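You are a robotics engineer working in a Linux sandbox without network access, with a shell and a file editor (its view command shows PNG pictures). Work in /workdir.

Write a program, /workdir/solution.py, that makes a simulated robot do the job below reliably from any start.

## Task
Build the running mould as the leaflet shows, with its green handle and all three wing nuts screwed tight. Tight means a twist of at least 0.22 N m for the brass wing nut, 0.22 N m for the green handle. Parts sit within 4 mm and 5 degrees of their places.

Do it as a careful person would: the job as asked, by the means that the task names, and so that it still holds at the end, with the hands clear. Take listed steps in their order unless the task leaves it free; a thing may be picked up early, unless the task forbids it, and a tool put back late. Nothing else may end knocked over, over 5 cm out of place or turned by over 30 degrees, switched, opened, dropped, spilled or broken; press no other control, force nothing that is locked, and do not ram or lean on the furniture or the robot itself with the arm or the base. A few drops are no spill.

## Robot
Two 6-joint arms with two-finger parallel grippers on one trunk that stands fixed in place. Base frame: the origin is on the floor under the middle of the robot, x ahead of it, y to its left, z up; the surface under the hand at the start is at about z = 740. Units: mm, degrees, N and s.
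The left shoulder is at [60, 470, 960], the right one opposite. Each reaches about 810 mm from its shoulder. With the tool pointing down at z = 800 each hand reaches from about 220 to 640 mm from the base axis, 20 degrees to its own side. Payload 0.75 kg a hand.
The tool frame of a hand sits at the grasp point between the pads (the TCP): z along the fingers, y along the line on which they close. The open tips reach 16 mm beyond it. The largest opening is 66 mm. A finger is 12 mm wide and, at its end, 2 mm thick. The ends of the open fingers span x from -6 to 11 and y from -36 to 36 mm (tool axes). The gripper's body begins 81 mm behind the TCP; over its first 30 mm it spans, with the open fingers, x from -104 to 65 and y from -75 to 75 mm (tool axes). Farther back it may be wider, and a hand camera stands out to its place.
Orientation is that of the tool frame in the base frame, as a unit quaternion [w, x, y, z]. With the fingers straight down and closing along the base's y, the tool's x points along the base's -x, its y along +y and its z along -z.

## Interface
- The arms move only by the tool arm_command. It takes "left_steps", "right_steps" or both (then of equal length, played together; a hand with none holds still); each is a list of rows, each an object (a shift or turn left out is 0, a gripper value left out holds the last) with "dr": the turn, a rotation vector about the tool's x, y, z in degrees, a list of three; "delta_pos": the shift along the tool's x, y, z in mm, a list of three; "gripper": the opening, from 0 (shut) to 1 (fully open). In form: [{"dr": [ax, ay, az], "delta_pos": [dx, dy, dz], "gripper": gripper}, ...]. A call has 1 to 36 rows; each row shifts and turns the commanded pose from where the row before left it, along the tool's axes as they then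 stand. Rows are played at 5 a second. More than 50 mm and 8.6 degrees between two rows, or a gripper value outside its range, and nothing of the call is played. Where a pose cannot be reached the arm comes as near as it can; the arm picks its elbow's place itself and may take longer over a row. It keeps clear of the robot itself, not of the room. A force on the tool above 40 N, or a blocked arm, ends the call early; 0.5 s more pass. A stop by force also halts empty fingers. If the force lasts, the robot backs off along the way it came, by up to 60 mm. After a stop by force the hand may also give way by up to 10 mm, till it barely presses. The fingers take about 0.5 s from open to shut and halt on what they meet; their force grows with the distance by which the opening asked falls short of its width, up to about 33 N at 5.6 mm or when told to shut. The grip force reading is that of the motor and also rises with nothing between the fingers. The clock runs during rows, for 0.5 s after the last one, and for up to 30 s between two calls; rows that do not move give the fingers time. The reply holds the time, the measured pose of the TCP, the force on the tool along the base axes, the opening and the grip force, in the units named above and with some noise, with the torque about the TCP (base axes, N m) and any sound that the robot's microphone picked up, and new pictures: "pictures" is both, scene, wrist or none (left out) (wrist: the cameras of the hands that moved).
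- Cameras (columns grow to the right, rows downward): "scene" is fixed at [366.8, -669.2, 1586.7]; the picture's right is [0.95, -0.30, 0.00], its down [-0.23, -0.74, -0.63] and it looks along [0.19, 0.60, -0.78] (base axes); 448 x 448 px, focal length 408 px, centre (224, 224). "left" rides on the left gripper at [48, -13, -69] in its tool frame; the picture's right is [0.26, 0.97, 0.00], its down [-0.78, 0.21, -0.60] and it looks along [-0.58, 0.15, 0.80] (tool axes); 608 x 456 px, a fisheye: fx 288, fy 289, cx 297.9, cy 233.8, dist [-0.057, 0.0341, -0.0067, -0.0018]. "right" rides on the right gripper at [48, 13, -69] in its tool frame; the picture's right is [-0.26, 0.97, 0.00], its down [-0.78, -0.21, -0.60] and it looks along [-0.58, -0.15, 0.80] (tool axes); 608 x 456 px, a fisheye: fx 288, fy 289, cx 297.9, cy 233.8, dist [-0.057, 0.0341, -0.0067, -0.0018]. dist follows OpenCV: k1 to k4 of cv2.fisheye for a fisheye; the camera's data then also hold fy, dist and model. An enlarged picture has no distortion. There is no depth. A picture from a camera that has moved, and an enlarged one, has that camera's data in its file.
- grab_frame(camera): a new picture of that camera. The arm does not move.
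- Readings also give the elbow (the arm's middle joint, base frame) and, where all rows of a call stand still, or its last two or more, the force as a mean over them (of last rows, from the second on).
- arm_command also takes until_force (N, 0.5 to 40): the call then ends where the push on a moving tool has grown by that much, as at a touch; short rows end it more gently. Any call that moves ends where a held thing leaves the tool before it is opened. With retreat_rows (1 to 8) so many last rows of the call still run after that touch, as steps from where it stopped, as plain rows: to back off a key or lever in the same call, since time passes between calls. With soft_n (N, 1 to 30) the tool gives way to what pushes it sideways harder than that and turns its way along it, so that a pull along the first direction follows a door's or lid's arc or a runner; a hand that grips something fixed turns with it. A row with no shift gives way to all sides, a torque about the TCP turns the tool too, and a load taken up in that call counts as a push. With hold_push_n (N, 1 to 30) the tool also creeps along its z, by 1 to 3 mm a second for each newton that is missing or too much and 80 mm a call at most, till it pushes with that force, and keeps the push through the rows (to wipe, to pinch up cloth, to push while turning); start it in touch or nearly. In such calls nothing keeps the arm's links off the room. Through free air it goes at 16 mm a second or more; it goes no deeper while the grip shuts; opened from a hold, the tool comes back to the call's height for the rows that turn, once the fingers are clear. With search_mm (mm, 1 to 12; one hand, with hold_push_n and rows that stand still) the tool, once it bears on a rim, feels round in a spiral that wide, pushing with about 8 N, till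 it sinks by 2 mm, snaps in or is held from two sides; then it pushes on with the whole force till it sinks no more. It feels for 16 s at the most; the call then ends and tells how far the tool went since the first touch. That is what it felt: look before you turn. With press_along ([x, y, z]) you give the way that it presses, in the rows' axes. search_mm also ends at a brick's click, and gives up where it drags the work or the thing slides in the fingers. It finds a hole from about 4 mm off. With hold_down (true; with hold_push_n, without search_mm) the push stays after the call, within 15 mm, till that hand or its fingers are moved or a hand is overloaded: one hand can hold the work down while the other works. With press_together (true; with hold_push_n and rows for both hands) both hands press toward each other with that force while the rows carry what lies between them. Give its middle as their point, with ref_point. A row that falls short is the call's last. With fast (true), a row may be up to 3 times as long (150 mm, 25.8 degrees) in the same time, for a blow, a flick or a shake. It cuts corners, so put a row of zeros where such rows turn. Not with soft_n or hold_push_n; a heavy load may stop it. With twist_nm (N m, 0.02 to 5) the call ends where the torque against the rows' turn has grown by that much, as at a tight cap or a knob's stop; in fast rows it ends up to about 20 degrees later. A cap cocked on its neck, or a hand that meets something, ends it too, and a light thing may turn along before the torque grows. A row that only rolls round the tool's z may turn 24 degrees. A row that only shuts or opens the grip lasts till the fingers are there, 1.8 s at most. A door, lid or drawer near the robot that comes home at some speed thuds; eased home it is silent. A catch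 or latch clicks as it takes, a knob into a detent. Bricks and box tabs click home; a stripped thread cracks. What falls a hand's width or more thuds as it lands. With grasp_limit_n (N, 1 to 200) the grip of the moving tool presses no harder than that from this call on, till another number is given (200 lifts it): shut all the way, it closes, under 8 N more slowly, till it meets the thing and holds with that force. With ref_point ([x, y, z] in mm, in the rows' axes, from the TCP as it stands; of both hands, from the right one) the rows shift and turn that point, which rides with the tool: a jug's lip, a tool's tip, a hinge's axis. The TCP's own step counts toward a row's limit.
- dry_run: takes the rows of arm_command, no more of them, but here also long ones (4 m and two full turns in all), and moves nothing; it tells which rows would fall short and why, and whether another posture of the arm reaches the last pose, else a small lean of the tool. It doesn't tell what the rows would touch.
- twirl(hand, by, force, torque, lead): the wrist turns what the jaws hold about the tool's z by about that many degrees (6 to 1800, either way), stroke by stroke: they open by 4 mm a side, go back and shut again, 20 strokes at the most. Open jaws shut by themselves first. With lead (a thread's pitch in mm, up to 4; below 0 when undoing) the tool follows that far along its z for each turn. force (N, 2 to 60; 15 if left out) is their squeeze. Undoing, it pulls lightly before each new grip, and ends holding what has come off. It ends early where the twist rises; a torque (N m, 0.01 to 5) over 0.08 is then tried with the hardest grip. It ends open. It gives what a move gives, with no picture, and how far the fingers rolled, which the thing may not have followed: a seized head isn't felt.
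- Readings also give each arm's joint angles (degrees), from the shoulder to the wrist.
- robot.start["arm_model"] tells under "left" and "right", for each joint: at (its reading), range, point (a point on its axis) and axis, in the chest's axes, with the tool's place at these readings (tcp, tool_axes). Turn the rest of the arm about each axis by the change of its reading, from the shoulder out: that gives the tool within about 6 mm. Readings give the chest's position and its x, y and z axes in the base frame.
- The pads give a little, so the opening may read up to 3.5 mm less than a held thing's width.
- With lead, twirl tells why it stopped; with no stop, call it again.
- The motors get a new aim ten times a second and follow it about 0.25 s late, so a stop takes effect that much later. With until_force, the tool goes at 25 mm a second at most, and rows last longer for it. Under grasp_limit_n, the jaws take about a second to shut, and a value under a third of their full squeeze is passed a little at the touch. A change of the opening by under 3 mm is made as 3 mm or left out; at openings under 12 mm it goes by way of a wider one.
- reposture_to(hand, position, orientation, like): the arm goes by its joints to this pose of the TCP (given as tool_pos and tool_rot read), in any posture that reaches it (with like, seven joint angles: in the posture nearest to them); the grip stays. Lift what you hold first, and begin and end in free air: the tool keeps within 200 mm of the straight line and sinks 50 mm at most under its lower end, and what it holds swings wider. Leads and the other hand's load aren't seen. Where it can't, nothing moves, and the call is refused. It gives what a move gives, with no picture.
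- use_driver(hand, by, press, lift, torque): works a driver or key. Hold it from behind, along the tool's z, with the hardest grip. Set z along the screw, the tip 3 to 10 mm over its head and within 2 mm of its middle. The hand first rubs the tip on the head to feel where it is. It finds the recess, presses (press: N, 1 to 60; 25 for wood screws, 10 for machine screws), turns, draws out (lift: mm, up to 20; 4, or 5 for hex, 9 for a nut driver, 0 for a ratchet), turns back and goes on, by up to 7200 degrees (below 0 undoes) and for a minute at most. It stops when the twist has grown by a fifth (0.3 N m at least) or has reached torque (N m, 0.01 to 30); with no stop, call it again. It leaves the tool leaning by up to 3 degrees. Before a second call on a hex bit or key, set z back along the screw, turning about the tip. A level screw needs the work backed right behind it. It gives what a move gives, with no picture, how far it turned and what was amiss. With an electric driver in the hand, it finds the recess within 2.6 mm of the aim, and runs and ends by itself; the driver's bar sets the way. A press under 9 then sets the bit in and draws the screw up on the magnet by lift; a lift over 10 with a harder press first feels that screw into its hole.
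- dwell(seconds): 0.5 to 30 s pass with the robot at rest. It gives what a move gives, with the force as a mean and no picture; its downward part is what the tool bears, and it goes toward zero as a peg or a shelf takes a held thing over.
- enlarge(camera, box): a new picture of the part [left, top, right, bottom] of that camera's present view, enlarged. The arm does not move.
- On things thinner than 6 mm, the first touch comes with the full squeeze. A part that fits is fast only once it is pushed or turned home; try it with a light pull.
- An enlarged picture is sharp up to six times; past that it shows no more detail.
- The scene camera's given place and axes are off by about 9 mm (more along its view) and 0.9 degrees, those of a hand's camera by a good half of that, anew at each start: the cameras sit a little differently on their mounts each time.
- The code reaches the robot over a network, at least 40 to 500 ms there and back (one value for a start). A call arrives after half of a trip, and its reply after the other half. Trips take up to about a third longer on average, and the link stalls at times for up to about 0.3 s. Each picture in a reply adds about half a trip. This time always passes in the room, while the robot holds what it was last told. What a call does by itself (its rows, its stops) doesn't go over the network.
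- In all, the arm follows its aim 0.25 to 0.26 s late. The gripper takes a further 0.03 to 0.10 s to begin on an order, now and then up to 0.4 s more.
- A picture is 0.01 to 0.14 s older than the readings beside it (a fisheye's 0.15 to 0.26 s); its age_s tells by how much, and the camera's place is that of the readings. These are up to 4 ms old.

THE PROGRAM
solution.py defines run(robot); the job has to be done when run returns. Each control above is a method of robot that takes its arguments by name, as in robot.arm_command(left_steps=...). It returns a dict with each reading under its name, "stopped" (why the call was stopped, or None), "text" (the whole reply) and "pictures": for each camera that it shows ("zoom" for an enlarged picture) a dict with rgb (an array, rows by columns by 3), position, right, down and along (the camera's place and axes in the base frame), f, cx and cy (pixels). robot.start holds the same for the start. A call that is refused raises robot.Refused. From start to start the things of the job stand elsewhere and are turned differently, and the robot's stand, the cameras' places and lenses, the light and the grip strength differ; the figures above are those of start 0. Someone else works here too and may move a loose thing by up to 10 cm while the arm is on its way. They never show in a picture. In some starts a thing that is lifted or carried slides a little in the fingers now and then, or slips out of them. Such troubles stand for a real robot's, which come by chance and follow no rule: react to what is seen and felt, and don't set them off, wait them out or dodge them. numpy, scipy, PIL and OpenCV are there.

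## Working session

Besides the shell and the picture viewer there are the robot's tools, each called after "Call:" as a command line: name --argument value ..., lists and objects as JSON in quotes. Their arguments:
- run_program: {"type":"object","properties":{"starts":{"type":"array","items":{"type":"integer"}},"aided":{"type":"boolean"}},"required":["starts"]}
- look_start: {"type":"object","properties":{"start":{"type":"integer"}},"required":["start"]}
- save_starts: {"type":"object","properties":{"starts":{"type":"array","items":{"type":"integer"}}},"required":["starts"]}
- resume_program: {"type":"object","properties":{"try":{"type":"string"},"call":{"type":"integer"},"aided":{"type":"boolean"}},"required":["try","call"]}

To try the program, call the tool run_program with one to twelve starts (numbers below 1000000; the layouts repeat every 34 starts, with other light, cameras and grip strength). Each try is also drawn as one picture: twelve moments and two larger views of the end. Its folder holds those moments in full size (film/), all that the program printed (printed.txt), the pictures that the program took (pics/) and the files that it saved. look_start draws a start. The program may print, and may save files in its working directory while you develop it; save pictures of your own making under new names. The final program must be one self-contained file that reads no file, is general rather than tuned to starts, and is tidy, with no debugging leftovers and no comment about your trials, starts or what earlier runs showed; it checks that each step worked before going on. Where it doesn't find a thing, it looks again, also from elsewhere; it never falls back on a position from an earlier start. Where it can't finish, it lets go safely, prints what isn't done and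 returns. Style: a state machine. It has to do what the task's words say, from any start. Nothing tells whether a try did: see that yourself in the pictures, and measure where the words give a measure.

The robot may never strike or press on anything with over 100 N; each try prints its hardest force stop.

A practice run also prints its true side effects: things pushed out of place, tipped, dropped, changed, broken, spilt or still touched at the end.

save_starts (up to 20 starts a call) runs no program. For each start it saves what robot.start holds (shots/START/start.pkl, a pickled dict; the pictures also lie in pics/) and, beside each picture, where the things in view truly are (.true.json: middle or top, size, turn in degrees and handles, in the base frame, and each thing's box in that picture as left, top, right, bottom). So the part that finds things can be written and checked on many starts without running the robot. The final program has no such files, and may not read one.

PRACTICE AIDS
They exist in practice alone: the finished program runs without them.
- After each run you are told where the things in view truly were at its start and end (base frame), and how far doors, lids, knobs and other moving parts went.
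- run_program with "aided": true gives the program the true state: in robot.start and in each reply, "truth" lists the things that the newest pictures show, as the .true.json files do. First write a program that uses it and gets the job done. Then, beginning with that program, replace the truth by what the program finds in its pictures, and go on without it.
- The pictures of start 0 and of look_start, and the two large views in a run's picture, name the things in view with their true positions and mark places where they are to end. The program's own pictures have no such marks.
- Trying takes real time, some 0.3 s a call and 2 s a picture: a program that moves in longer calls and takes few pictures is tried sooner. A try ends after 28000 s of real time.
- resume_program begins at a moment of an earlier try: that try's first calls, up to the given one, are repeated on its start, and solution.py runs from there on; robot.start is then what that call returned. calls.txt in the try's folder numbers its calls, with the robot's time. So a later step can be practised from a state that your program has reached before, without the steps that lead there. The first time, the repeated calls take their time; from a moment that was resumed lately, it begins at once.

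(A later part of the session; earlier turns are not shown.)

```bash
cd /workdir && cat src/p3_vision.py src/p4_arms.py
```

```text
# ---------------------------------------------------------------- pictures and fitting

class Body:
    """A shape at a pose."""

    def __init__(self, name, shape, T):
        self.name, self.shape, self.T = name, shape, T

    @property
    def centre(self):
        return apply(self.T, self.shape.centre)

    def at(self, T):
        return Body(self.name, self.shape, T)


class View:
    """A picture, the pose of its camera, and the parts of the robot that may be in its way."""

    def __init__(self, picture, T, blinds=()):
        self.rgb, self.T, self.blinds = picture['rgb'], T, list(blinds)
        self.focal = np.array([picture['f'], picture.get('fy', picture['f'])])
        self.middle = np.array([picture['cx'], picture['cy']]) - 0.5
        self.lens = picture.get('dist')
        self.size = np.array(self.rgb.shape[1::-1])
        self.cache = {}

    @property
    def centre(self):
        return self.T[:3, 3]

    def _stretch(self, angle):
        k, a = self.lens, np.minimum(angle * angle, 1.8)
        return 1 + a * (k[0] + a * (k[1] + a * (k[2] + a * k[3])))

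    def project(self, points):
        local = (points - self.T[:3, 3]) @ self.T[:3, :3]
        if self.lens is None:
            return local[..., :2] / np.maximum(local[..., 2:], 1e-3) * self.focal + self.middle
        off = np.maximum(norm(local[..., :2]), 1e-9)
        angle = np.arctan2(off, local[..., 2])
        return local[..., :2] * (angle * self._stretch(angle) / off)[..., None] * self.focal + self.middle

    def rays(self, pixels):
        flat = (pixels - self.middle) / self.focal
        if self.lens is None:
            local = unit(np.concatenate([flat, np.ones_like(flat[..., :1])], -1))
        else:
            angle = off = np.maximum(norm(flat), 1e-9)[..., None]
            for _ in range(5):
                angle = off / self._stretch(angle)
            local = np.concatenate([flat / off * np.sin(angle), np.cos(angle)], -1)
        return local @ self.T[:3, :3].T

    def ground(self, pixels, z=BENCH):
        rays = self.rays(pixels)
        return self.centre + rays * (z - self.centre[2]) / np.minimum(rays[..., 2:], -1e-3)

    def shows(self, pixels, margin=3):
        inside = ((pixels >= margin) & (pixels < self.size - 1 - margin)).all(-1)
        if self.lens is not None:
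            inside &= norm(pixels - self.middle) < IMAGE_CIRCLE - margin
        return inside

    def sees(self, points, bodies=()):
        """Which points lie in the picture with none of these bodies or the robot before them."""
        seen = self.shows(self.project(points))
        for body, grow in [(b, -0.2) for b in bodies] + [(b, 0.8) for b in self.blinds]:
            towards = body.centre - self.centre
            along = np.clip((points - self.centre) @ towards / norm(points - self.centre) ** 2, 0, 1)
            near = seen & (norm((points - self.centre) * along[:, None] - towards) < body.shape.radius + 2)
            if near.any():
                back = inv(body.T)
                seen[near] = ~body.shape.hides(apply(back, self.centre), apply(back, points[near]), grow)
        return seen

    def smooth(self):
        if 'smooth' not in self.cache:
            self.cache['smooth'] = cv2.GaussianBlur(np.sqrt(self.rgb.astype(np.float32) + 8), (0, 0), 0.7)
        return self.cache['smooth']


IMAGE_CIRCLE = 292


def sample(image, pixels):
    """The image between its pixels; pixels has two leading axes."""
    return cv2.remap(image, pixels.astype(np.float32), None, cv2.INTER_LINEAR, borderMode=cv2.BORDER_REPLICATE)


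def edge_points(view, body, bodies, spacing):
    """Points so many pixels apart on the body's visible edges: their edge, share along it and place."""
    edges = body.shape.contours(apply(inv(body.T), view.centre))
    whole = np.flatnonzero(np.isfinite(edges).all((1, 2)))
    ends = apply(body.T, edges[whole])
    lengths = norm(np.diff(unit(ends - view.centre), axis=1))[:, 0] * view.focal[0]
    run = np.concatenate([[0], np.cumsum(lengths)])
    at = np.arange(spacing / 2, run[-1], spacing)
    index = np.searchsorted(run, at) - 1
    share = (at - run[index]) / lengths[index]
    points = ends[index, 0] + share[:, None] * (ends[index, 1] - ends[index, 0])
    seen = view.sees(points, bodies)
    return whole[index[seen]], share[seen], edges[whole[index[seen]]]


class Edges:
    """The steps of colour that a picture shows across a body's edges, up to reach pixels off."""

    def __init__(self, view, body, bodies, reach, spacing=5.0):
        self.view, self.body = view, body
        self.index, self.share, ends = edge_points(view, body, bodies, spacing)
        self.points = ends[:, 0] + self.share[:, None] * (ends[:, 1] - ends[:, 0])
        if not len(ends):
            return
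        self.pixels = view.project(apply(body.T, self.points))
        along = unit(view.project(apply(body.T, self.points + 0.1 * unit(ends[:, 1] - ends[:, 0]))) - self.pixels)
        self.across = along[:, ::-1] * [1, -1]
        offsets = np.arange(-reach - 2, reach + 3)
        line = self.pixels[:, None] + self.across[:, None] * offsets[:, None]
        profile = sum(sample(view.smooth(), line + k * along[:, None]) for k in (-1.5, 0, 1.5)) / 3
        step = norm(profile[:, 2:] - profile[:, :-2])
        left, mid, right = step[:, :-2], step[:, 1:-1], step[:, 2:]
        peak = (mid >= left) & (mid > right) & view.shows(line[:, 2:-2])
        strength = np.where(peak, np.clip((mid - 0.22) / 0.6, 0, 1), 0)
        place = offsets[2:-2] + 0.5 * (right - left) / np.maximum(2 * mid - left - right, 1e-6)
        best = np.argsort(-np.where(peak, mid, 0), 1)[:, :4]
        self.strength = np.take_along_axis(strength, best, 1)
        self.offset = np.take_along_axis(np.where(peak, place, 0), best, 1)

    def misses(self, width):
        """For each point: how far it lies from its likeliest step, and that step's weight."""
        moved = ((self.view.project(apply(self.body.T, self.points)) - self.pixels) * self.across).sum(1)
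        miss = moved[:, None] - self.offset
        weight = self.strength / (1 + (miss / width) ** 2) ** 2
        best = weight.argmax(1)[:, None]
        return np.take_along_axis(miss, best, 1)[:, 0], np.take_along_axis(weight, best, 1)[:, 0]

    def slopes(self):
        """The points in the room, and how their misses grow as they move along its axes."""
        points = apply(self.body.T, self.points)
        pixels = self.view.project(points + 0.01 * np.vstack([np.zeros(3), np.eye(3)])[:, None])
        return points, ((pixels[1:] - pixels[0]) * self.across).sum(-1).T / 0.01


def nudge(thing, step):
    thing.T = shifted(turned(thing.T, rmat(step[3:]), thing.centre), step[:3])


def fit(views, loose, fixed=(), reaches=(8, 4, 2), spacing=5.0):
    """Moves bodies and views till the bodies' edges lie on those in the pictures.

    loose maps each thing that may move to its slack: three shifts and three turns.
    Returns for each body the share of its edge points that found an edge, and their number.
    """
    things = list(loose)
    start = [(t.centre.copy(), t.T[:3, :3].copy()) for t in things]
    slot = {t: slice(6 * i, 6 * i + 6) for i, t in enumerate(things)}
    prior = np.concatenate([np.asarray(loose[t], float) ** -2 for t in things])
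    shown = [t for t in things if isinstance(t, Body)]
    for reach in reaches:
        found = [Edges(v, b, shown + list(fixed), reach, spacing) for v in views for b in shown]
        found = [e for e in found if len(e.points)]
        for width in (0.7 * reach, 0.45 * reach, 0.35 * reach):
            drift = np.concatenate([np.r_[t.centre - c, rvec(t.T[:3, :3] @ R.T)] for t, (c, R) in zip(things, start)])
            H, g = np.diag(prior), prior * drift
            for edges in found:
                miss, weight = edges.misses(width)
                points, slopes = edges.slopes()
                J = np.zeros((len(miss), len(prior)))
                for thing, sign in ((edges.body, 1), (edges.view, -1)):
                    if thing in slot:
                        J[:, slot[thing]] = sign * np.hstack([slopes, np.radians(np.cross(points - thing.centre, slopes))])
                weight = weight / (0.7 + 0.3 * reach) ** 2
                H, g = H + J.T @ (J * weight[:, None]), g + J.T @ (weight * miss)
            step = -np.linalg.solve(H, g)
            for thing in things:
                nudge(thing, step[slot[thing]])
    result = {}
    for body in shown:
        weights = np.concatenate([e.misses(1.5)[1] for e in found if e.body is body] + [[]])
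        result[body] = float(weights.sum() / max(len(weights), 1)), len(weights)
    return result


# ---------------------------------------------------------------- arms

LIMITS = np.array([[-170, 170], [-100, 69.5], [4, 172], [-172, 172], [5, 124], [-172, 172]], float)
FRICTION = np.array([0.22, 0.6, 0.35, 0.12, 0.1, 0.4])
SOFTNESS = np.array([0, 0.16, 0.13, 0.5, 0.5, 0])
ERROR_SIZES = np.array([2.5] * 6 + [1.5, 1.5, 3, 0.5, 0.5] + [5] * 3 + [0.5] * 3)
UPPER_ARM, FOREARM, HAND = np.array([59.55, 0, 300]), 300.0, 199.7
OPEN = 66.0


def picture_pose(picture):
    axes = np.array([picture['right'], picture['down'], picture['along']]).T
    return pose(Rotation.from_matrix(axes).as_matrix(), picture['position'])


class Arm:
    """An arm's readings, what it was told, and the errors that lie between its readings and the room."""

    def __init__(self, name, start):
        self.name, self.side = name, 1 if name == 'right' else -1
        self.shoulder = np.array([60.0, -470 * self.side, 960])
        self.errors = np.zeros(len(ERROR_SIZES))
        self.mount = inv(self.reported(start)) @ picture_pose(start['pictures'][name])
        self.read(start)
        self.aim, self.trim = self.q + self.sag(self.q), np.zeros(6)
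        self.opening, self.load, self.hold, self.adrift = OPEN, None, None, False

    def reported(self, reply):
        w, x, y, z = reply[self.name + '_tool_rot']
        return pose(Rotation.from_quat([x, y, z, w]).as_matrix(), reply[self.name + '_tool_pos'])

    def read(self, reply):
        self.q = self.fused(np.delete(np.array(reply[self.name + '_joint angles'], float), 2), self.reported(reply))
        self.width, self.force = reply[self.name + '_width'], np.array(reply[self.name + '_force'])

    def fused(self, q, T):
        """Joint angles that agree best with these angles and this reported pose."""
        axes, points, reached = self.chain(q)
        J = np.vstack([np.radians(np.cross(axes, reached[:3, 3] - points)).T, axes.T])
        miss = np.r_[T[:3, 3] - reached[:3, 3], rvec(T[:3, :3] @ reached[:3, :3].T)]
        weight = np.repeat([0.1, 0.035], 3) ** -2.0
        return q + np.linalg.solve(J.T @ (J * weight[:, None]) + np.eye(6) / 0.03 ** 2, J.T @ (weight * miss))

    def chain(self, q):
        """The joints' axes, a point on each, and the tool's pose, as the robot reckons them."""
        waist = rz(self.side * q[0])
        elbow = self.shoulder + waist @ ry(q[1]) @ UPPER_ARM
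        forearm = waist @ ry(q[1] + q[2])
        wrist = elbow + forearm[:, 2] * FOREARM
        rolled = forearm @ rz(self.side * q[3])
        R = rolled @ ry(q[4]) @ rz(self.side * q[5])
        axes = [self.side * Z, waist[:, 1], waist[:, 1], self.side * forearm[:, 2], rolled[:, 1], self.side * R[:, 2]]
        return np.array(axes), np.array([self.shoulder] * 2 + [elbow] + [wrist] * 3), pose(R, wrist + R[:, 2] * HAND)

    def sag(self, q):
        """How far the joints' aim has to lie beyond a posture to carry the arm's weight there."""
        axes, points, T = self.chain(q)
        masses = np.array([0.8, 0.32, 0.41, 0.115, 0.85])
        places = np.array([0.3 * points[1] + 0.7 * points[2], 0.65 * points[2] + 0.35 * points[3],
                           0.17 * points[2] + 0.83 * points[3], apply(T, [0, 0, -153]), apply(T, [-7, 0, -90])])
        torques = np.cross(places - points[:, None], 9.81e-3 * Z) * masses[:, None] * axes[:, None]
        return SOFTNESS * np.triu(torques.sum(2), -1).sum(1) + [0, 0.2, 0, 0, 0, 0]

    def base(self):
        tilt = rmat([*self.errors[9:11], 0])
        return pose(tilt, self.shoulder + self.errors[6:9] - tilt @ self.shoulder)

    def tool(self, q=None):
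        """Where the tool truly is at these readings."""
        return self.base() @ self.chain((self.q if q is None else q) + self.errors[:6])[2]

    def eye(self):
        """The camera's true pose in the tool frame."""
        return pose(rmat(self.errors[14:]), self.errors[11:14]) @ self.mount

    def camera(self, q=None):
        return self.tool(q) @ self.eye()

    def postures(self, poses):
        """The readings at which the tool truly has these poses; nan where it cannot get."""
        poses = inv(self.base()) @ poses
        wrist = poses[..., :3, 3] - HAND * poses[..., :3, 2] - self.shoulder
        waist, out, upper = np.arctan2(wrist[..., 1], wrist[..., 0]), norm(wrist[..., :2]), norm(UPPER_ARM)
        cosine = (norm(wrist) ** 2 - upper ** 2 - FOREARM ** 2) / (2 * upper * FOREARM)
        bend = np.arccos(np.where(np.abs(cosine) <= 1, cosine, np.nan))
        lean = np.arctan2(out, wrist[..., 2]) - np.arctan2(FOREARM * np.sin(bend), upper + FOREARM * np.cos(bend))
        cw, sw, cp, sp = np.cos(waist), np.sin(waist), np.cos(lean + bend), np.sin(lean + bend)
        forearm = np.stack([cw * cp, sw * cp, -sp, -sw, cw, 0 * cw, cw * sp, sw * sp, cp], -1).reshape(cw.shape + (3, 3))
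        M, kink = forearm @ poses[..., :3, :3], np.arctan2(UPPER_ARM[0], UPPER_ARM[2])
        q = np.stack([self.side * waist, lean - kink, bend + kink, self.side * np.arctan2(M[..., 1, 2], M[..., 0, 2]),
                      np.arccos(np.clip(M[..., 2, 2], -1, 1)), self.side * np.arctan2(M[..., 2, 1], -M[..., 2, 0])], -1)
        q = (np.degrees(q) - self.errors[:6] + 180) % 360 - 180
        return np.where(((q > LIMITS[:, 0]) & (q < LIMITS[:, 1])).all(-1)[..., None], q, np.nan)

    def effort(self, a, b):
        """How many rows at full speed lie between two postures."""
        poses = [self.chain(q)[2] for q in np.linspace(a, b, 4)]
        return 3 * max(max(np.array(gap(A, B)) / [43, 7.4]) for A, B in zip(poses, poses[1:]))

    def bridge(self, aim):
        """Aims that fill a gap between the present aim and this one."""
        return list(np.linspace(self.aim, aim, int(self.effort(self.aim, aim) / 1.08) + 2)[1:-1])

    def raised(self, q, rise):
        """A posture like q with the hand about so much higher."""
        lean = np.degrees(rise / max(norm((self.chain(q)[1][3] - self.shoulder)[:2]), 250))
        return np.clip(q + [0, -lean, 0, 0, lean * np.cos(np.radians(q[3])), 0], LIMITS[:, 0], LIMITS[:, 1])

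    def hand(self, T=None, width=None, whole=True):
        shape = hand_shape(round(self.width if width is None else width), whole)
        return Body(self.name, shape, self.tool() if T is None else T)

    def limbs(self, q=None):
        """Points along the arm, each the middle of a ball of radius LIMB."""
        points, T = self.chain((self.q if q is None else q) + self.errors[:6])[1:]
        return apply(self.base(), np.vstack([np.linspace(points[1], points[2], 7), np.linspace(points[2], points[3], 9)[1:],
                                             points[3] + 40 * T[:3, 2]]))


LIMB = 42.0


# ---------------------------------------------------------------- calibration on the bench's texture

MAP_STEP, MAP_CORNER, MAP_SIZE = 1.25, np.array([150.0, -800.0]), (600, 1280)


def disc(size):
    return cv2.getStructuringElement(cv2.MORPH_ELLIPSE, (size, size))


def bench_pixels(view):
    """The picture's log brightness, and where it shows the bare bench."""
    red, green, blue = np.moveaxis(np.log(cv2.GaussianBlur(view.rgb.astype(np.float32), (0, 0), 0.8) + 4), 2, 0)
    teal, cool = (green + blue) / 2 - red, blue - green
    core = (teal > 0.3) & (green > 3.55) & (cool > -0.2)
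    if core.sum() < 500:
        return red, np.zeros_like(core)
    usual_teal, usual_cool = np.median(teal[core]), np.median(cool[core])
    core = (teal > 0.4 * usual_teal) & (green > 3.55) & (cool > usual_cool - 0.25)
    bench = cv2.morphologyEx(cv2.morphologyEx(core.astype(np.uint8), cv2.MORPH_OPEN, disc(3)), cv2.MORPH_CLOSE, disc(11))
    other = ((teal < -0.1) | (cool < usual_cool - 0.35) | (green < 3.4)).astype(np.uint8)
    return red, cv2.erode(bench & ~cv2.morphologyEx(other, cv2.MORPH_OPEN, disc(2)), disc(7)) > 0


def bench_map(view):
    """The bench's fine texture as this view shows it from above, and where it shows it."""
    cells = (np.moveaxis(np.mgrid[:MAP_SIZE[0]:4, :MAP_SIZE[1]:4], 0, 2) + 1.5) * MAP_STEP + MAP_CORNER
    points = np.insert(cells, 2, BENCH, 2)
    blur = norm(points - view.centre) ** 2 / (view.centre[2] - BENCH) / view.focal[0]
    coarse = np.dstack([view.project(points), blur]).astype(np.float32)
    fine = cv2.resize(coarse, MAP_SIZE[::-1], interpolation=cv2.INTER_LINEAR)
    brightness, bench = bench_pixels(view)
    shown = cv2.remap(bench.astype(np.float32), fine[..., :2].copy(), None, cv2.INTER_NEAREST) * (fine[..., 2] < 3.2)
    texture = sample(np.ascontiguousarray(brightness), fine[..., :2]) * shown
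    near, wide = (cv2.GaussianBlur(texture, (0, 0), s) / (cv2.GaussianBlur(shown, (0, 0), s) + 1e-4) for s in (1, 7))
    return (near - wide) * shown, shown


def matching_spots(first, second, reach, half=14, stride=22):
    """Pairs of places on two maps of the bench that show the same spot."""
    size, rim = 2 * half + 1, half + reach
    usable = (cv2.blur(first[1], (size, size)) > 0.93) & (cv2.blur(second[1], (size, size)) > (0.93 if reach < 10 else 0.5))
    pairs = []
    for i, j in np.argwhere(usable[rim:-rim:stride, rim:-rim:stride]) * stride + rim:
        likeness = cv2.matchTemplate(second[0][i - rim:i + rim + 1, j - rim:j + rim + 1],
                                     first[0][i - half:i + half + 1, j - half:j + half + 1], cv2.TM_CCOEFF_NORMED)
        a, b = np.unravel_index(likeness.argmax(), likeness.shape)
        if not 0.6 < likeness[a, b] < 0.9999 or min(a, b) == 0 or max(a, b) == 2 * reach:
            continue
        c = likeness[a - 1:a + 2, b - 1:b + 2]
        twist = (c[2, 2] + c[0, 0] - c[2, 0] - c[0, 2]) / 4
        bend = -np.array([[c[2, 1] + c[0, 1] - 2 * c[1, 1], twist], [twist, c[1, 2] + c[1, 0] - 2 * c[1, 1]]])
        if np.linalg.eigvalsh(bend)[0] > 0.015:
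            shift = np.linalg.solve(bend, [c[2, 1] - c[0, 1], c[1, 2] - c[1, 0]]) / 2 + [a - reach, b - reach]
            pairs.append([[i, j], shift + [i, j]])
    if len(pairs) < 8:
        return None
    pairs = np.array(pairs) * MAP_STEP + MAP_CORNER
    agree = cv2.findHomography(pairs[:, 0], pairs[:, 1], cv2.RANSAC, 1.0 if reach < 10 else 2.0)[1].ravel() > 0
    return np.insert(pairs[agree], 2, BENCH, 2) if agree.sum() >= 8 else None


def ground_slopes(view, pixels):
    """Where pixels lie on the bench, and how these places move with the view's six degrees of freedom."""
    points = view.ground(pixels)
    ray = points - view.centre
    moves = np.concatenate([np.broadcast_to(np.eye(3), (len(ray), 3, 3)), np.radians(np.cross(np.eye(3), ray[:, None]))], 1)
    return points[:, :2], (moves[..., :2] - moves[..., 2:] * (ray[:, :2] / ray[:, 2:])[:, None]).transpose(0, 2, 1)


def difference(A, B):
    return np.r_[A[:3, 3] - B[:3, 3], rvec(A[:3, :3] @ B[:3, :3].T)]


def adjust(arms, views, matches, width):
    """One step of the bundle adjustment of the views' poses and the arms' errors; returns the misses."""
    count, first = len(ERROR_SIZES), 6 * len(views)
    H, g, misses = np.zeros((first + 2 * count,) * 2), np.zeros(first + 2 * count), []

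    def add(slots, J, miss, weight):
        H[np.ix_(slots, slots)] += J.T @ (J * weight[:, None])
        g[slots] += J.T @ (weight * miss)

    for i, j, *pixels in matches:
        (here, A), (there, B) = ground_slopes(views[i], pixels[0]), ground_slopes(views[j], pixels[1])
        misses.append(norm(here - there))
        add(np.r_[6 * i:6 * i + 6, 6 * j:6 * j + 6], np.concatenate([A, -B], 2).reshape(-1, 12), (here - there).ravel(),
            np.repeat(2 / (1 + (misses[-1] / width) ** 2), 2))
    for k, arm in enumerate(arms):
        slots, errors = first + count * k + np.arange(count), arm.errors
        add(slots, np.eye(count), errors, ERROR_SIZES ** -2.0)
        for i, view in enumerate(views):
            if view.arm is arm:
                expected, slopes = arm.camera(view.q), []
                for step in 0.01 * np.eye(count):
                    arm.errors = errors + step
                    slopes.append(difference(expected, arm.camera(view.q)) / 0.01)
                arm.errors, miss = errors, difference(view.T, expected) / VIEW_SLACK
                add(np.r_[6 * i:6 * i + 6, slots], np.hstack([np.eye(6), np.transpose(slopes)]) / VIEW_SLACK[:, None], miss,
                    np.full(6, 1 / (1 + miss @ miss / 100)))
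    step = -np.linalg.solve(H, g)
    for i, view in enumerate(views):
        nudge(view, step[6 * i:6 * i + 6])
    for k, arm in enumerate(arms):
        arm.errors = arm.errors + step[first + count * k:][:count]
    return np.concatenate(misses)


VIEW_SLACK = np.repeat([0.3, 0.08], 3)


def calibrate(arms, views):
    """Finds the arms' errors from the bench's texture; tells whether the views then agree."""
    for reach in (52, 36, 12, 4):
        maps = [bench_map(view) for view in views]
        shown = np.array([m[1][::16, ::16].ravel() for m in maps])
        overlap = shown @ shown.T * (1 - np.eye(len(views)))
        across = overlap * [[a.arm is not b.arm for a in views] for b in views]
        pairs = {tuple(sorted((i, j))) for table, most in ((overlap, 5), (across, 2))
                 for i, row in enumerate(table) for j in np.argsort(-row)[:most] if row[j] > 20}
        spots = {(i, j): matching_spots(maps[i], maps[j], reach) for i, j in pairs}
        matches = [(i, j, views[i].project(s[:, 0]), views[j].project(s[:, 1])) for (i, j), s in spots.items() if s is not None]
        if not matches:
            return False
        for width in (reach, reach / 2, reach / 4, 2, 1):
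            misses = adjust(arms, views, matches, width)
    for view in views:
        view.blinds = [view.arm.hand(view.T @ inv(view.arm.eye()), view.width, False)]
    linked = {k for match in matches for k in match[:2]}
    return np.median(misses) < 0.5 and len(linked) > 0.7 * len(views)
```

```bash
cd /workdir && cat src/p5_motion.py src/p6_finding.py src/dev1.py src/e7.py lib.py dv.py tdet.py
```

```text
# ---------------------------------------------------------------- moving about

PARK = np.array([-30, -35, 120, 0, 90, 0.0])
SURVEY = np.array([[-13, -14, 129, -21, 51, -59], [-6, -12, 127, -20, 54, -106], [-5, 18, 94, -23, 56, -52],
                   [41, 24, 92, -63, 80, -106], [42, 43, 61, -53, 98, -128], [56, 45, 51, -42, 54, -128],
                   [33, 28, 76, -24, 52, -148], [36, 17, 106, 65, 56, 9], [55, 10, 99, -9, 79, 41],
                   [15, 17, 82, 6, 64, 149], [-12, 10, 108, 55, 35, 133]], float)
FAR = 40.0


class Setback(Exception):
    """A move that did not work; the state machine looks again and tries once more."""


def separation(a, b):
    """How far two bodies are apart, up to FAR; below 0 where they meet."""
    least = FAR
    if norm(a.centre - b.centre) < a.shape.radius + b.shape.radius + FAR:
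        for one, other in ((a, b), (b, a)):
            points = apply(inv(other.T) @ one.T, one.shape.skin)
            points = points[(np.abs(points - other.shape.centre) < other.shape.half + FAR).all(1)]
            if len(points):
                least = min(least, float(other.shape.distance(points).min()))
    return least


def lowest(body):
    return float(apply(body.T, body.shape.corners)[:, 2].min() - BENCH)


class Rig:
    """Both arms and the things on the bench: moves that keep clear of them, and pictures."""

    def __init__(self, robot):
        self.robot = robot
        self.arms = [Arm(name, robot.start) for name in ('left', 'right')]
        self.bodies = []
        self.random = np.random.default_rng(0)

    def other(self, arm):
        return self.arms[arm is self.arms[0]]

    def call(self, control, **arguments):
        try:
            reply = getattr(self.robot, control)(**arguments)
        except self.robot.Refused as refusal:
            raise Setback(f'{control} was refused: {refusal}') from refusal
        if 'left_tool_pos' in reply:
            for arm in self.arms:
                arm.read(reply)
        return reply

    def play(self, arm, aims, **options):
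        """Sends the arm's aim through these joint angles, one row each."""
        for first in range(0, len(aims), 36):
            rows, last = [], arm.chain(arm.aim)[2]
            for aim in aims[first:first + 36]:
                new = arm.chain(aim)[2]
                step, last = inv(last) @ new, new
                rows.append(dict(delta_pos=step[:3, 3].tolist(), dr=rvec(step).tolist(), gripper=arm.opening / OPEN))
            reply = self.call('arm_command', **{arm.name + '_steps': rows}, **options)
            arm.aim = aim
            if reply['stopped']:
                arm.aim, arm.trim, arm.adrift = arm.q + arm.sag(arm.q), np.zeros(6), True
                raise Setback(f'the {arm.name} arm was stopped: {reply["stopped"]}')
        return reply

    def follow(self, arm, path, pace=1.0, **options):
        """Leads the readings through these postures, at this share of the full speed."""
        aims, start = [], arm.q
        for goal in path:
            count = int(np.ceil(arm.effort(start, goal) / pace))
            lead = FRICTION * np.clip((goal - start) / 0.06, -1, 1) + arm.trim
            shares = np.linspace(0, 1, max(count, 1) + 1)[1:]
            if goal is path[-1] and count > 1:
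                shares = np.r_[shares[:-1], 1 - 0.45 / count, 1 - 0.12 / count, 1]
            aims += [q + arm.sag(q) + lead for q in start + shares[:, None] * (goal - start)]
            start = goal
        return self.play(arm, arm.bridge(aims[0]) + aims + aims[-1:], **options)

    def resume(self, arm):
        """After a stop, tells the arm its aim anew; it has to stand in free air."""
        aim = arm.q + arm.sag(arm.q)
        T = arm.chain(aim)[2]
        self.call('reposture_to', hand=arm.name, position=T[:3, 3].tolist(), like=np.insert(aim, 2, 0).tolist(),
                  orientation=Rotation.from_matrix(T[:3, :3]).as_quat()[[3, 0, 1, 2]].tolist())
        arm.aim, arm.trim, arm.adrift = aim, np.zeros(6), False

    def posture(self, arm, T):
        q = arm.postures(T)
        if np.isnan(q).any():
            raise Setback(f'the {arm.name} arm cannot reach {T[:3, 3].round()}')
        return q

    def line(self, arm, T, speed=60.0, **options):
        """Moves the tool straight to a pose at so many mm a second."""
        start = arm.tool()
        count = int(max(np.array(gap(start, T)) / [15, 6])) + 1
        path = [self.posture(arm, blend(start, T, share)) for share in np.linspace(0, 1, count + 1)[1:]]
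        if np.abs(np.diff([arm.q] + path, axis=0)).max() > 60:
            raise Setback(f'the {arm.name} wrist would have to flip')
        return self.follow(arm, path, speed / 225, **options)

    def settle(self, arm, T, within=0.6, tries=5, tip=np.zeros(3)):
        """Corrects the aim till this point of the tool stands where it is at T; tells the miss."""
        goal = self.posture(arm, T)
        for attempt in range(tries + 1):
            miss = norm(apply(arm.tool(), tip) - apply(T, tip)) + 0.5 * gap(arm.tool(), T)[1]
            if miss < within + 0.15 or attempt == tries:
                return miss
            arm.trim = np.clip(arm.trim + (0.8 if attempt == 0 else 0.4) * (goal - arm.q), -2.5, 2.5)
            self.follow(arm, [goal], 0.2)

    def view(self, arm):
        picture = self.call('grab_frame', camera=arm.name)['pictures'][arm.name]
        q = arm.fused(arm.q, picture_pose(picture) @ inv(arm.mount))
        view = View(picture, arm.camera(q), [arm.hand(arm.tool(q), whole=False), self.other(arm).hand()])
        view.arm, view.q, view.width = arm, q, arm.width
        return view

    def clearance(self, arm, q, width=None, skip=(), loaded=True):
        """How near the arm and its load come to the bench, the things on it and the other arm."""
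        T, limbs, other = arm.tool(q), arm.limbs(q), self.other(arm)
        moving = [arm.hand(T, width)] + ([arm.load.at(T @ arm.hold)] if arm.load and loaded else [])
        least = min(min(map(lowest, moving)), limbs[:, 2].min() - LIMB - BENCH, FAR)
        theirs = other.limbs()
        least = min(least, norm(limbs[:, None] - theirs).min() - 2 * LIMB)
        for body in moving:
            least = min(least, body.shape.distance(apply(inv(body.T), theirs)).min() - LIMB)
        for body in self.bodies + [other.hand()]:
            if body is not arm.load and body not in skip:
                least = min(least, *(separation(part, body) for part in moving))
                if norm(limbs - body.centre).min() < body.shape.radius + LIMB + FAR:
                    least = min(least, body.shape.distance(apply(inv(body.T), limbs)).min() - LIMB)
        return float(least)

    def passable(self, arm, path, ends, margin):
        """Whether a path keeps the margin, or near its ends no less than they have."""
        counts = [int(3 * arm.effort(a, b)) + 2 for a, b in zip(path, path[1:])]
        steps = np.vstack([np.linspace(a, b, n)[1:] for a, b, n in zip(path, path[1:], counts)])
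        for index in self.random.permutation(len(steps) - 1):
            needed = min(margin, ends[0] + 2 * index - 1, ends[1] + 2 * (len(steps) - index - 2) - 1)
            if self.clearance(arm, steps[index]) < needed:
                return False
        return True

    def route(self, arm, goal):
        """Postures that lead to the goal over and round everything."""
        ends = self.clearance(arm, arm.q), self.clearance(arm, goal)
        for margin in (30, 15):
            for attempt in range(40):
                rise = (0, 50, 100, 170)[attempt % 4]
                via = [arm.raised(arm.q, rise), arm.raised(goal, rise)] if rise else []
                if attempt >= 4:
                    middle = (arm.q + goal) / 2 + self.random.normal(size=6) * [10, 0, 0, 20, 20, 30]
                    middle[1:3] += self.random.uniform(0, 0.8, 2) * (PARK - middle)[1:3]
                    via.insert(len(via) // 2, np.clip(middle, LIMITS[:, 0] + 10, LIMITS[:, 1] - 10))
                if self.passable(arm, [arm.q] + via + [goal], ends, margin):
                    return via + [goal]
        raise Setback(f'no free way for the {arm.name} arm')

    def go(self, arm, goal):
        if arm.adrift and self.clearance(arm, arm.q) > 10:
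            self.resume(arm)
        if np.abs(goal - arm.q).max() > 1:
            self.follow(arm, self.route(arm, goal), 0.7 if arm.load else 1.0)

    def grip(self, arm, opening, **options):
        arm.opening = float(np.clip(opening, 0, OPEN))
        self.play(arm, [arm.aim] * 3, **options)

    def survey(self):
        """Pictures of the whole bench from high above it."""
        views = []
        for arm in self.arms:
            self.follow(arm, [PARK])
        for arm in self.arms:
            for q in SURVEY:
                self.follow(arm, [q])
                self.play(arm, [arm.aim] * 2)
                views.append(self.view(arm))
            self.follow(arm, [PARK])
        return views


# ---------------------------------------------------------------- finding things

WORK_AREA = np.array([[170.0, -680.0], [830.0, 680.0]])
LEAFLET_AREA = np.array([[600.0, -450.0], [1000.0, 450.0]])
ON_BENCH = np.array([10, 10, 0.4, 0.5, 0.5, 15])
ANYHOW = np.array([10, 10, 6, 8, 8, 15])
LIES = dict(
    slipper=[(np.eye(3), 0)], rest=[(np.eye(3), 0)], leaflet=[(np.eye(3), 0)],
    stock=[(np.eye(3), 0), (ry(90), 0), (ry(-90), 0)],
    brace=[(np.eye(3), 0), (rx(90), 0)],
    nut=[(rx(90), -0.5), (np.eye(3), 0)],
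    handle=[(rx(77), 0), (np.eye(3), 0)],
    template=[(ry(roll), 0) for roll in (-69, 90, 180, -25, 0, 25, 55, 125, -45, -90, -125)] + [(np.eye(3), 12), (ry(-75), 8)])


def ramp(value, low, high):
    return np.clip((value - low) / (high - low), 0, 1)


def colours(view):
    """For each kind of thing, how much each pixel looks like it; the bench's colour is the measure."""
    if 'colours' not in view.cache:
        light = np.log(cv2.GaussianBlur(view.rgb.astype(np.float32), (0, 0), 0.7) + 6)
        bench = bench_pixels(view)[1]
        red, green, blue = np.moveaxis(light - (np.median(light[bench], 0) if bench.sum() > 2000 else np.log([66, 108, 115])), 2, 0)
        warm, yellow = (red - green).astype(np.float32), (green - blue).astype(np.float32)
        brace = ramp(warm - yellow, 0.6, 0.76)
        stock = ramp(yellow - warm, -0.48, -0.38) * ramp(yellow, 0.18, 0.28) * ramp(warm, 0.45, 0.6) * ramp(green, -0.7, -0.4)
        wood = ramp(warm, 0.55, 0.65) * ramp(yellow, 0.08, 0.16) * (1 - brace) * (1 - 0.7 * stock)
        nut = ramp(yellow - 0.5 * warm, 0.02, 0.2) * ramp(warm, 0.25, 0.45)
        found = dict(
            brace=brace, stock=stock, slipper=wood, rest=wood, nut=nut,
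            handle=ramp(yellow, 0.15, 0.27) * ramp(warm, 0.5, 0.35),
            template=np.maximum(ramp(warm, 0.3, 0.48), ramp(warm - green, 0.4, 0.6)) * ramp(yellow, 0.17, 0.1)
            * ramp(warm, 0.72, 0.6) * ramp(green, -0.9, -0.6),
            leaflet=ramp(warm, 0.35, 0.5) * ramp(green, 0, 0.3),
            bench=ramp(warm, 0.45, 0.25) * ramp(yellow, 0.2, 0.1) * ramp(warm - green, 0.6, 0.4))
        view.cache['colours'] = {name: (255 * image).astype(np.uint8) for name, image in found.items()}
    return view.cache['colours']


def open_pixels(view, bodies):
    """Where a picture shows the room with neither the robot nor these bodies in the way."""
    pixels = np.moveaxis(np.mgrid[2:view.size[1]:4, 2:view.size[0]:4][::-1], 0, 2) - 0.5
    ends = view.centre + 900 * view.rays(pixels).reshape(-1, 3)
    free = view.sees(ends, bodies).reshape(pixels.shape[:2]).astype(np.uint8)
    return cv2.resize(cv2.erode(free, disc(3)), tuple(view.size), interpolation=cv2.INTER_NEAREST)


def bench_outline(views):
    """The corners of the bench top, as far as the views show it."""
    shown = sum(bench_map(view)[1] for view in views) > 1.5
    shown = cv2.morphologyEx(shown.astype(np.uint8), cv2.MORPH_OPEN, disc(15))
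    corners = cv2.convexHull(np.argwhere(shown).astype(np.int32))[:, 0] * MAP_STEP + MAP_CORNER
    return Shape().solid(np.vstack([np.insert(corners, 2, z, 1) for z in (0, 2000)])).done(500)


def colour_volume(views, name, corner, cells, step, known):
    """For each cell of a grid: the share of the views that show the thing's colour there, not the bench."""
    points = (np.moveaxis(np.indices(cells), 0, 3) * step + corner).reshape(cells[0], -1, 3).astype(np.float32)
    shown, against = np.zeros((2,) + points.shape[:2], np.float32)
    for view in views:
        evidence = np.dstack([colours(view)[name], colours(view)['bench']]) * open_pixels(view, known)[..., None]
        seen = cv2.remap(evidence, view.project(points).astype(np.float32), None, cv2.INTER_LINEAR)
        weight = ramp(norm(points - view.centre), 800, 300) / 255
        shown, against = shown + weight * seen[..., 0], against + weight * seen[..., 1]
    return (shown / (shown + 2 * against + 0.1 + 0.03 * len(views))).reshape(cells)


@functools.cache
def probes(name):
    """Points within a thing's shape, and points just outside it."""
    shape = SHAPES[name]
    rim = np.clip(shape.radius / 6, 4, 12)
    points = shape.centre + np.random.default_rng(0).uniform(-1, 1, (40000, 3)) * (shape.half + 2 * rim)
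    if name == 'leaflet':
        points = points[(points[:, 2] > 0) & (points[:, 2] < 20) & (points[:, 1] < -50)]
    distance = shape.distance(points)
    return points[distance < 0][:120], points[(distance > 0.6 * rim) & (distance < 1.4 * rim)][:120]


def resting(shape, R, place, lift=0.0):
    """The pose of a shape that is turned by R and lies on the bench with its middle over a place."""
    p = np.append(place[:2], 0) - R @ shape.centre
    return pose(R, [p[0], p[1], BENCH + lift - (shape.corners @ R[2]).min()])


def guesses(views, name, region, bench, known, most):
    """The poses on the bench that best match where the thing's colour is seen."""
    shape, (inner, outer) = SHAPES[name], probes(name)
    step = 3.0 if shape.radius < 40 else 4.0
    tall = max(apply(resting(shape, R, Z, lift), inner)[:, 2].max() - BENCH for R, lift in LIES[name])
    corner = np.append(region[0] - shape.radius - 20, BENCH + 1.5)
    cells = tuple(np.ceil(np.append(region[1] + shape.radius + 20 - corner[:2], tall + 14) / step).astype(int) + 1)
    volume = colour_volume(views, name, corner, cells, step, known)
    span = int(min(shape.radius / 2, 100 if name == 'leaflet' else 30) / step)
    near = cv2.dilate(cv2.blur(volume.max(2), (3, 3)), disc(2 * span + 1))
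    places = np.argwhere(near[::2, ::2] > 0.25) * 2
    spots = np.insert(places * step + corner[:2], 2, BENCH, 1)
    places = places[((spots[:, :2] >= region[0]) & (spots[:, :2] <= region[1])).all(1)
                    & (bench.distance(spots) < {'rest': -35, 'slipper': -25, 'leaflet': 100}.get(name, 0))]
    strides, volume, found = np.array([cells[1] * cells[2], cells[2], 1]), volume.ravel(), []
    for (R, lift), yaw in itertools.product(LIES[name], range(0, 360, 24 if shape.radius < 40 else 5)):
        T, score = resting(shape, rz(yaw) @ R, np.zeros(2), lift), 0
        for points, weight in ((inner, 1), (outer, -0.6)):
            offsets = np.rint((apply(T, points) - [0, 0, corner[2]]) / step).astype(int)
            offsets = offsets[(offsets[:, 2] >= 0) & (offsets[:, 2] < cells[2])] @ strides
            score = score + weight * volume.take(places[:, :1] * strides[0] + places[:, 1:] * strides[1] + offsets, mode='clip').mean(1)
        for index in np.argsort(-score)[:12]:
            found.append((score[index], shifted(T, np.append(places[index] * step + corner[:2], 0))))
    chosen = []
    for score, T in sorted(found, key=lambda f: -f[0]):
        if len(chosen) == most or score < 0.12:
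            break
        if all(norm(apply(T, inner[:12]) - apply(other, inner[:12])).mean() > 2.5 * step for other in chosen):
            chosen.append(T)
    return chosen


def nearest_views(views, body, known, most):
    """The views that show most of a body, and largest."""
    points = apply(body.T, probes(body.name)[0][:30])
    worth = [view.sees(points, known).mean() / norm(view.centre - body.centre) for view in views]
    return [views[i] for i in np.argsort(worth)[::-1][:most] if worth[i] > 0]


def colour_share(views, body, known):
    """Of what the views show where the body is taken to be: the share that has its colour."""
    points, shares = apply(body.T, probes(body.name)[0]), []
    for view in views:
        column, row = np.rint(view.project(points[view.sees(points, known)])).astype(int).T
        shares.append((colours(view)[body.name][row, column] + 255.0 - colours(view)['bench'][row, column]) / 510)
    return float(np.concatenate(shares + [[0]]).mean())


def slack_of(name):
    return ANYHOW if name == 'template' else np.array([10, 10, 1, 4, 4, 15]) if name in ('nut', 'handle') else ON_BENCH


def refine(views, body, known, reaches=(8, 4, 2), slack=None):
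    """Fits the body to the views; returns how well they agree with it, from 0 to 1."""
    edges, count = fit(views, {body: slack_of(body.name) if slack is None else slack}, known, reaches)[body]
    return edges * count / (count + 3) * colour_share(views, body, known)


def find(views, name, region, bench, known, count=1):
    """Up to count things of this name, apart from the known ones; the best first."""
    scored = []
    for T in guesses(views, name, region, bench, known, 8 + 6 * count):
        body = Body(name, SHAPES[name], T)
        scored.append((refine(nearest_views(views, body, known, 4), body, known, (12, 8, 4, 2)), body))
    found = []
    for score, body in sorted(scored, key=lambda s: -s[0]):
        if len(found) < count and score > 0.22 and not any(overlap(body, other) for other in found + known):
            body = polish(views, body, known + found)
            found += [body] if body.score > 0.38 else []
    return sorted(found, key=lambda body: -body.score)


def overlap(body, other):
    return (other.shape.distance(apply(inv(other.T) @ body.T, probes(body.name)[0])) < 0).mean() > 0.25


def polish(views, body, known):
    """The best fit among a body's pose and the poses that are easily mistaken for it."""
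    views = nearest_views(views, body, known, 6)
    if body.shape.radius < 40:
        twins = [turned(body.T, rz(yaw), body.centre) for yaw in range(0, 360, 45)]
    else:
        twins = [body.T] + [body.T @ pose(None, way * 6 * np.eye(3)[body.shape.half.argmax()]) for way in (-1, 1)]
        twins += [turned(T, rz(180), body.centre) for T in twins if body.name == 'slipper']
        twins += [turned(body.T, rmat(roll * body.T[:3, 1]), body.centre) for roll in (-10, 10) if body.name == 'template']
    twins = [body.at(T) for T in twins]
    for twin in twins:
        twin.score = refine(views, twin, known, (5, 3, 2, 2))
    return max(twins, key=lambda twin: twin.score)


import pickle, time
np.set_printoptions(precision=2,suppress=True,linewidth=170)
class Log:
    def __init__(s,robot): s.r=robot; s.n=0; s.Refused=robot.Refused; s.start=robot.start; s.truth={}; s.add('start',{},robot.start)
    def add(s,name,kw,r):
        d={k:v for k,v in r.items() if k not in('pictures','text')}
        if name not in ('arm_command','grab_frame') or r.get('stopped'): d['text']=r.get('text')
        d['pictures']={c:{k:(v if k!='rgb' else cv2.imencode('.png',v)[1]) for k,v in p.items()} for c,p in (r.get('pictures') or {}).items()}
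        with open('log.pkl','ab') as f: pickle.dump((s.n,name,kw,d),f)
        s.n+=1; s.last=r
    def __getattr__(s,name):
        def f(**kw):
            r=getattr(s.r,name)(**kw); s.add(name,kw,r); return r
        return f
DOWN=np.diag([-1.,1,-1])
def run(robot):
    robot=Log(robot); rig=Rig(robot)
    views=rig.survey(); ok=calibrate(rig.arms,views)
    print(ok,np.array([difference(v.T,v.arm.camera(v.q)) for v in views]).std(0)[[0,3]])
    pickle.dump(([a.errors for a in rig.arms],[(v.arm.name,v.q,v.T) for v in views]),open('cal.pkl','wb'))
import sys,pickle,glob,json,time
sys.path.insert(0,'/workdir')
import dv
for f in sorted(glob.glob('/workdir/src/p[1-9]*.py')): exec(compile(open(f).read(),f,'exec'))
def draw(v,bodies,col=(255,255,0),k=2,hide=None):
    im=cv2.resize(dv.bright(v.rgb),None,fx=k,fy=k,interpolation=cv2.INTER_CUBIC)
    for b in bodies:
        i,sh,e=edge_points(v,b,hide or bodies,5/k)
        for u in (v.project(apply(b.T,e[:,0]+sh[:,None]*(e[:,1]-e[:,0])))+0.5)*k-0.5: cv2.circle(im,tuple((u*8).round().astype(int)),4,col,-1,cv2.LINE_AA,3)
    return im
def survey_of(run):
    L=dv.load(run); arms={h:Arm(h,L[0]) for h in('left','right')}; E,VT=pickle.load(open(f'/workdir/runs/{run}/cal.pkl','rb'))
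    for a,e in zip(arms.values(),E): a.errors=e
    V=[]
    for d,(h,q,T) in zip([d for d in L if d['_name']=='grab_frame'],VT):
        a=arms[h]; v=View(d['pictures'][h],T,[a.hand(T@inv(a.eye()),66,False)]); v.arm,v.q,v.width=a,q,66; V.append(v)
    return list(arms.values()),V,L
NAMES={'mould slipper':'slipper','mould stock':'stock','zinc template':'template','red brace':'brace','green handle':'handle','brass wing nut':'nut','template rest':'rest','leaflet':'leaflet'}
def truth_of(L):
    out=[]
    for d in L:
        for t in d.get('truth') or []:
            if not any(t['name']==o['name'] and norm(np.subtract(t['centre'],o['centre']))<8 for o in out): out.append(t)
    return out
RUNS=sorted(r.split('/')[-1] for r in glob.glob('/workdir/runs/009_*')+glob.glob('/workdir/runs/010_*'))
import sys,pickle,glob,cv2,numpy as np
sys.path.insert(0,'/workdir/src')
np.set_printoptions(precision=2,suppress=True,linewidth=170)
def load(run,decode=True):
    out=[]
    with open(f'/workdir/runs/{run}/log.pkl','rb') as f:
        while True:
            try: n,name,kw,d=pickle.load(f)
            except EOFError: break
            if decode:
                for p in d.get('pictures',{}).values(): p['rgb']=cv2.imdecode(p['rgb'],1)
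            d['_name']=name; d['_kw']=kw; d['_n']=n; out.append(d)
    return out
def save(path,ims,cols=3,scale=1.0,labels=None):
    ims=[cv2.resize(i,None,fx=scale,fy=scale,interpolation=cv2.INTER_AREA if scale<1 else cv2.INTER_CUBIC) for i in ims]
    ims=[i if i.ndim==3 else np.dstack([i]*3) for i in ims]
    h=max(i.shape[0] for i in ims); w=max(i.shape[1] for i in ims); rows=-(-len(ims)//cols)
    M=np.zeros((h*rows,w*min(cols,len(ims)),3),np.uint8)
    for k,i in enumerate(ims):
        y,x=k//cols*h,k%cols*w; M[y:y+i.shape[0],x:x+i.shape[1]]=i
        if labels: cv2.putText(M,str(labels[k]),(x+3,y+14),0,0.45,(255,255,0),1)
    cv2.imwrite(path,M[...,::-1])
def bright(im,g=0.7): return (255*(im/255.)**g).astype(np.uint8)
from kin0 import *
def pin(p,P):
    c=(P-p['position'])@np.array([p['right'],p['down'],p['along']]).T
    return np.stack([p['f']*c[...,0]/c[...,2]+p['cx'],p['f']*c[...,1]/c[...,2]+p['cy']],-1)
def rect(p,T,o,a,b,ra,rb,s=5,proj=None,step=10):
    A,B=np.meshgrid(np.arange(ra[0],ra[1],1/s),np.arange(rb[1],rb[0],-1/s))
    P=np.array(o)+A[...,None]*np.array(a)+B[...,None]*np.array(b); P=P@T[:3,:3].T+T[:3,3]
    u=(proj or pin)(p,P).astype(np.float32)-0.5
    im=bright(cv2.remap(p['rgb'],u[...,0],u[...,1],cv2.INTER_CUBIC)); ov=im.copy()
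    for x in range(int(np.ceil(ra[0]/step))*step,int(ra[1]),step):
        X=int((x-ra[0])*s); cv2.line(ov,(X,0),(X,9999),(255,255,255),1); cv2.putText(im,str(x),(X-8,10),0,0.35,(255,255,0))
    for y in range(int(np.ceil(rb[0]/step))*step,int(rb[1]),step):
        Y=int((rb[1]-y)*s); cv2.line(ov,(0,Y),(9999,Y),(255,255,255),1); cv2.putText(im,str(y),(0,Y+4),0,0.35,(255,255,0))
    return cv2.addWeighted(im,0.8,ov,0.2,0)
def pnp(p,obj,img):
    K=np.array([[p['f'],0,p['cx']],[0,p['f'],p['cy']],[0,0,1]])
    ok,r,t=cv2.solvePnP(np.array(obj,float),np.array(img,float),K,None,flags=cv2.SOLVEPNP_SQPNP)
    return campose(p)@pose(cv2.Rodrigues(r)[0],t.ravel())
def back(p,u,z):
    d=np.array([p['right'],p['down'],p['along']]).T@[(u[0]-p['cx'])/p['f'],(u[1]-p['cy'])/p['f'],1]
    return p['position']+d*(z-p['position'][2])/d[2]
from lib import *
for run in sys.argv[1:] or RUNS:
    A,V,L=survey_of(run); G=[Body(n,SHAPES[n],T) for n,T in pickle.load(open(f'tmp/gt_{run}.pkl','rb'))]
    t=[t for t in truth_of(L) if t['name']=='leaflet'][0]; G.append(Body('leaflet',SHAPES['leaflet'],pose(rz(t['yaw']),t['centre'][:2]+[740])))
    K=[]; BE=bench_outline(V); out=[]
    for n,c in (('leaflet',1),('stock',1),('slipper',1),('brace',2),('template',1),('rest',1),('handle',1),('nut',3)):
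        t0=time.time(); F=find(V,n,LEAFLET_AREA if n=='leaflet' else WORK_AREA,BE,K,c); K+=F; s=n[:5]+f'[{time.time()-t0:.0f}s]'
        for b in F:
            g=min((g for g in G if g.name==n),key=lambda g:norm(g.centre-b.centre)); d=norm(g.centre-b.centre)
            a=angle_between(g.T[:3,2],b.T[:3,2]) if n in('nut','handle') else gap(g.T,b.T)[1]
            if n in('brace','rest'): a=min(a,abs(180-a))
            s+=f' {b.score:.2f}'+(f'!({d:.0f},{a:.0f})' if d>(1.5 if n!='leaflet' else 12) or a>4 else '')
        out.append(s+(' MISSING' if len(F)<c else ''))
    print(run[4:],' '.join(out),flush=True); pickle.dump([(b.name,b.T) for b in K],open(f'tmp/det_{run}.pkl','wb'))
```

View /workdir/start0/pics/000_scene.png

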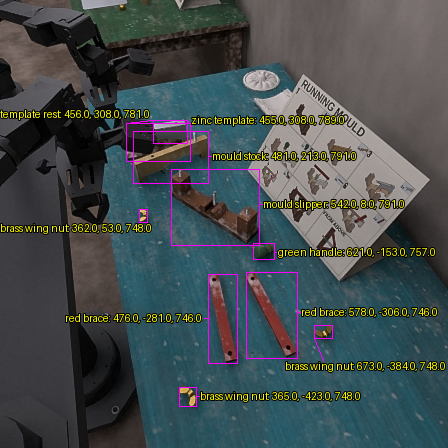

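```bash
cd /workdir && ls pics tmp | head -150; ls runs/001_start0 runs/001_start0/pics; cat shots/0/pics/000_scene.true.json | head -c 3000
```

```text
pics:

tmp:
a.png
b.png
ba_006_start0.pkl
ba_006_start16.pkl
cal.pkl
col.pkl
det_009_start0.pkl
det_009_start1.pkl
det_010_start11.pkl
det_010_start13.pkl
det_010_start17.pkl
det_010_start20.pkl
det_010_start24.pkl
det_010_start27.pkl
det_010_start3.pkl
det_010_start30.pkl
det_010_start33.pkl
det_010_start5.pkl
det_010_start7.pkl
det_010_start9.pkl
dim1.pkl
dim2.pkl
dim3.pkl
gt_009_start0.pkl
gt_009_start1.pkl
gt_010_start11.pkl
gt_010_start13.pkl
gt_010_start17.pkl
gt_010_start20.pkl
gt_010_start24.pkl
gt_010_start27.pkl
gt_010_start3.pkl
gt_010_start30.pkl
gt_010_start33.pkl
gt_010_start5.pkl
gt_010_start7.pkl
gt_010_start9.pkl
o1
o2
t.py
runs/001_start0:
calls.txt
film
film.png
pics
printed.txt
solution.py

runs/001_start0/pics:
000_left.json
000_left.png
000_right.json
000_right.png
000_scene.json
000_scene.png
001_zoom.json
001_zoom.png
002_zoom.json
002_zoom.png
003_zoom.json
003_zoom.png
004_zoom.json
004_zoom.png
005_zoom.json
005_zoom.png
006_zoom.json
006_zoom.png
007_zoom.json
007_zoom.png
008_zoom.json
008_zoom.png
009_zoom.json
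009_zoom.png
010_zoom.json
010_zoom.png
011_zoom.json
011_zoom.png
012_zoom.json
012_zoom.png
{"time_s": 0.0, "things": [{"name": "mould slipper", "centre": [542.0, 8.0, 791.0], "size": [260.0, 50.0, 103.0], "yaw": -57.0, "tilt": 0, "foot_top_z": [740.0, 843.0], "box": [171, 169, 259, 245]}, {"name": "mould stock", "centre": [481.0, 213.0, 791.0], "size": [18.0, 221.0, 103.0], "yaw": -78.0, "tilt": 0, "foot_top_z": [740.0, 843.0], "box": [133, 131, 208, 183]}, {"name": "zinc template", "centre": [455.0, 308.0, 789.0], "size": [23.0, 177.0, 70.0], "yaw": -93.0, "tilt": 0, "foot_top_z": [754.0, 824.0], "box": [153, 120, 187, 143]}, {"name": "red brace", "centre": [476.0, -281.0, 746.0], "size": [206.0, 24.0, 12.0], "yaw": 84.0, "tilt": 0, "foot_top_z": [740.0, 752.0], "box": [208, 274, 237, 363]}, {"name": "red brace", "centre": [578.0, -306.0, 746.0], "size": [206.0, 24.0, 12.0], "yaw": 95.0, "tilt": 0, "foot_top_z": [740.0, 752.0], "box": [246, 272, 297, 358]}, {"name": "green handle", "centre": [621.0, -153.0, 757.0], "size": [36.0, 36.0, 44.0], "yaw": 7.0, "tilt": 77, "foot_top_z": [734.0, 779.0], "box": [253, 243, 274, 259]}, {"name": "brass wing nut", "centre": [362.0, 53.0, 748.0], "size": [41.0, 15.0, 19.0], "yaw": -103.0, "tilt": 90, "foot_top_z": [740.0, 755.0], "box": [139, 209, 147, 222]}, {"name": "brass wing nut", "centre": [365.0, -423.0, 748.0], "size": [41.0, 15.0, 19.0], "yaw": -66.0, "tilt": 90, "foot_top_z": [740.0, 755.0], "box": [179, 387, 196, 406]}, {"name": "brass wing nut", "centre": [673.0, -384.0, 748.0], "size": [41.0, 15.0, 19.0], "yaw": -175.0, "tilt": 90, "foot_top_z": [740.0, 755.0], "box": [314, 325, 332, 338]}, {"name": "template rest", "centre": [456.0, 308.0, 781.0], "size": [60.0, 195.0, 82.0], "yaw": -93.0, "tilt": 0, "foot_top_z": [740.0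, 822.0], "box": [126, 123, 190, 161]}]}
```

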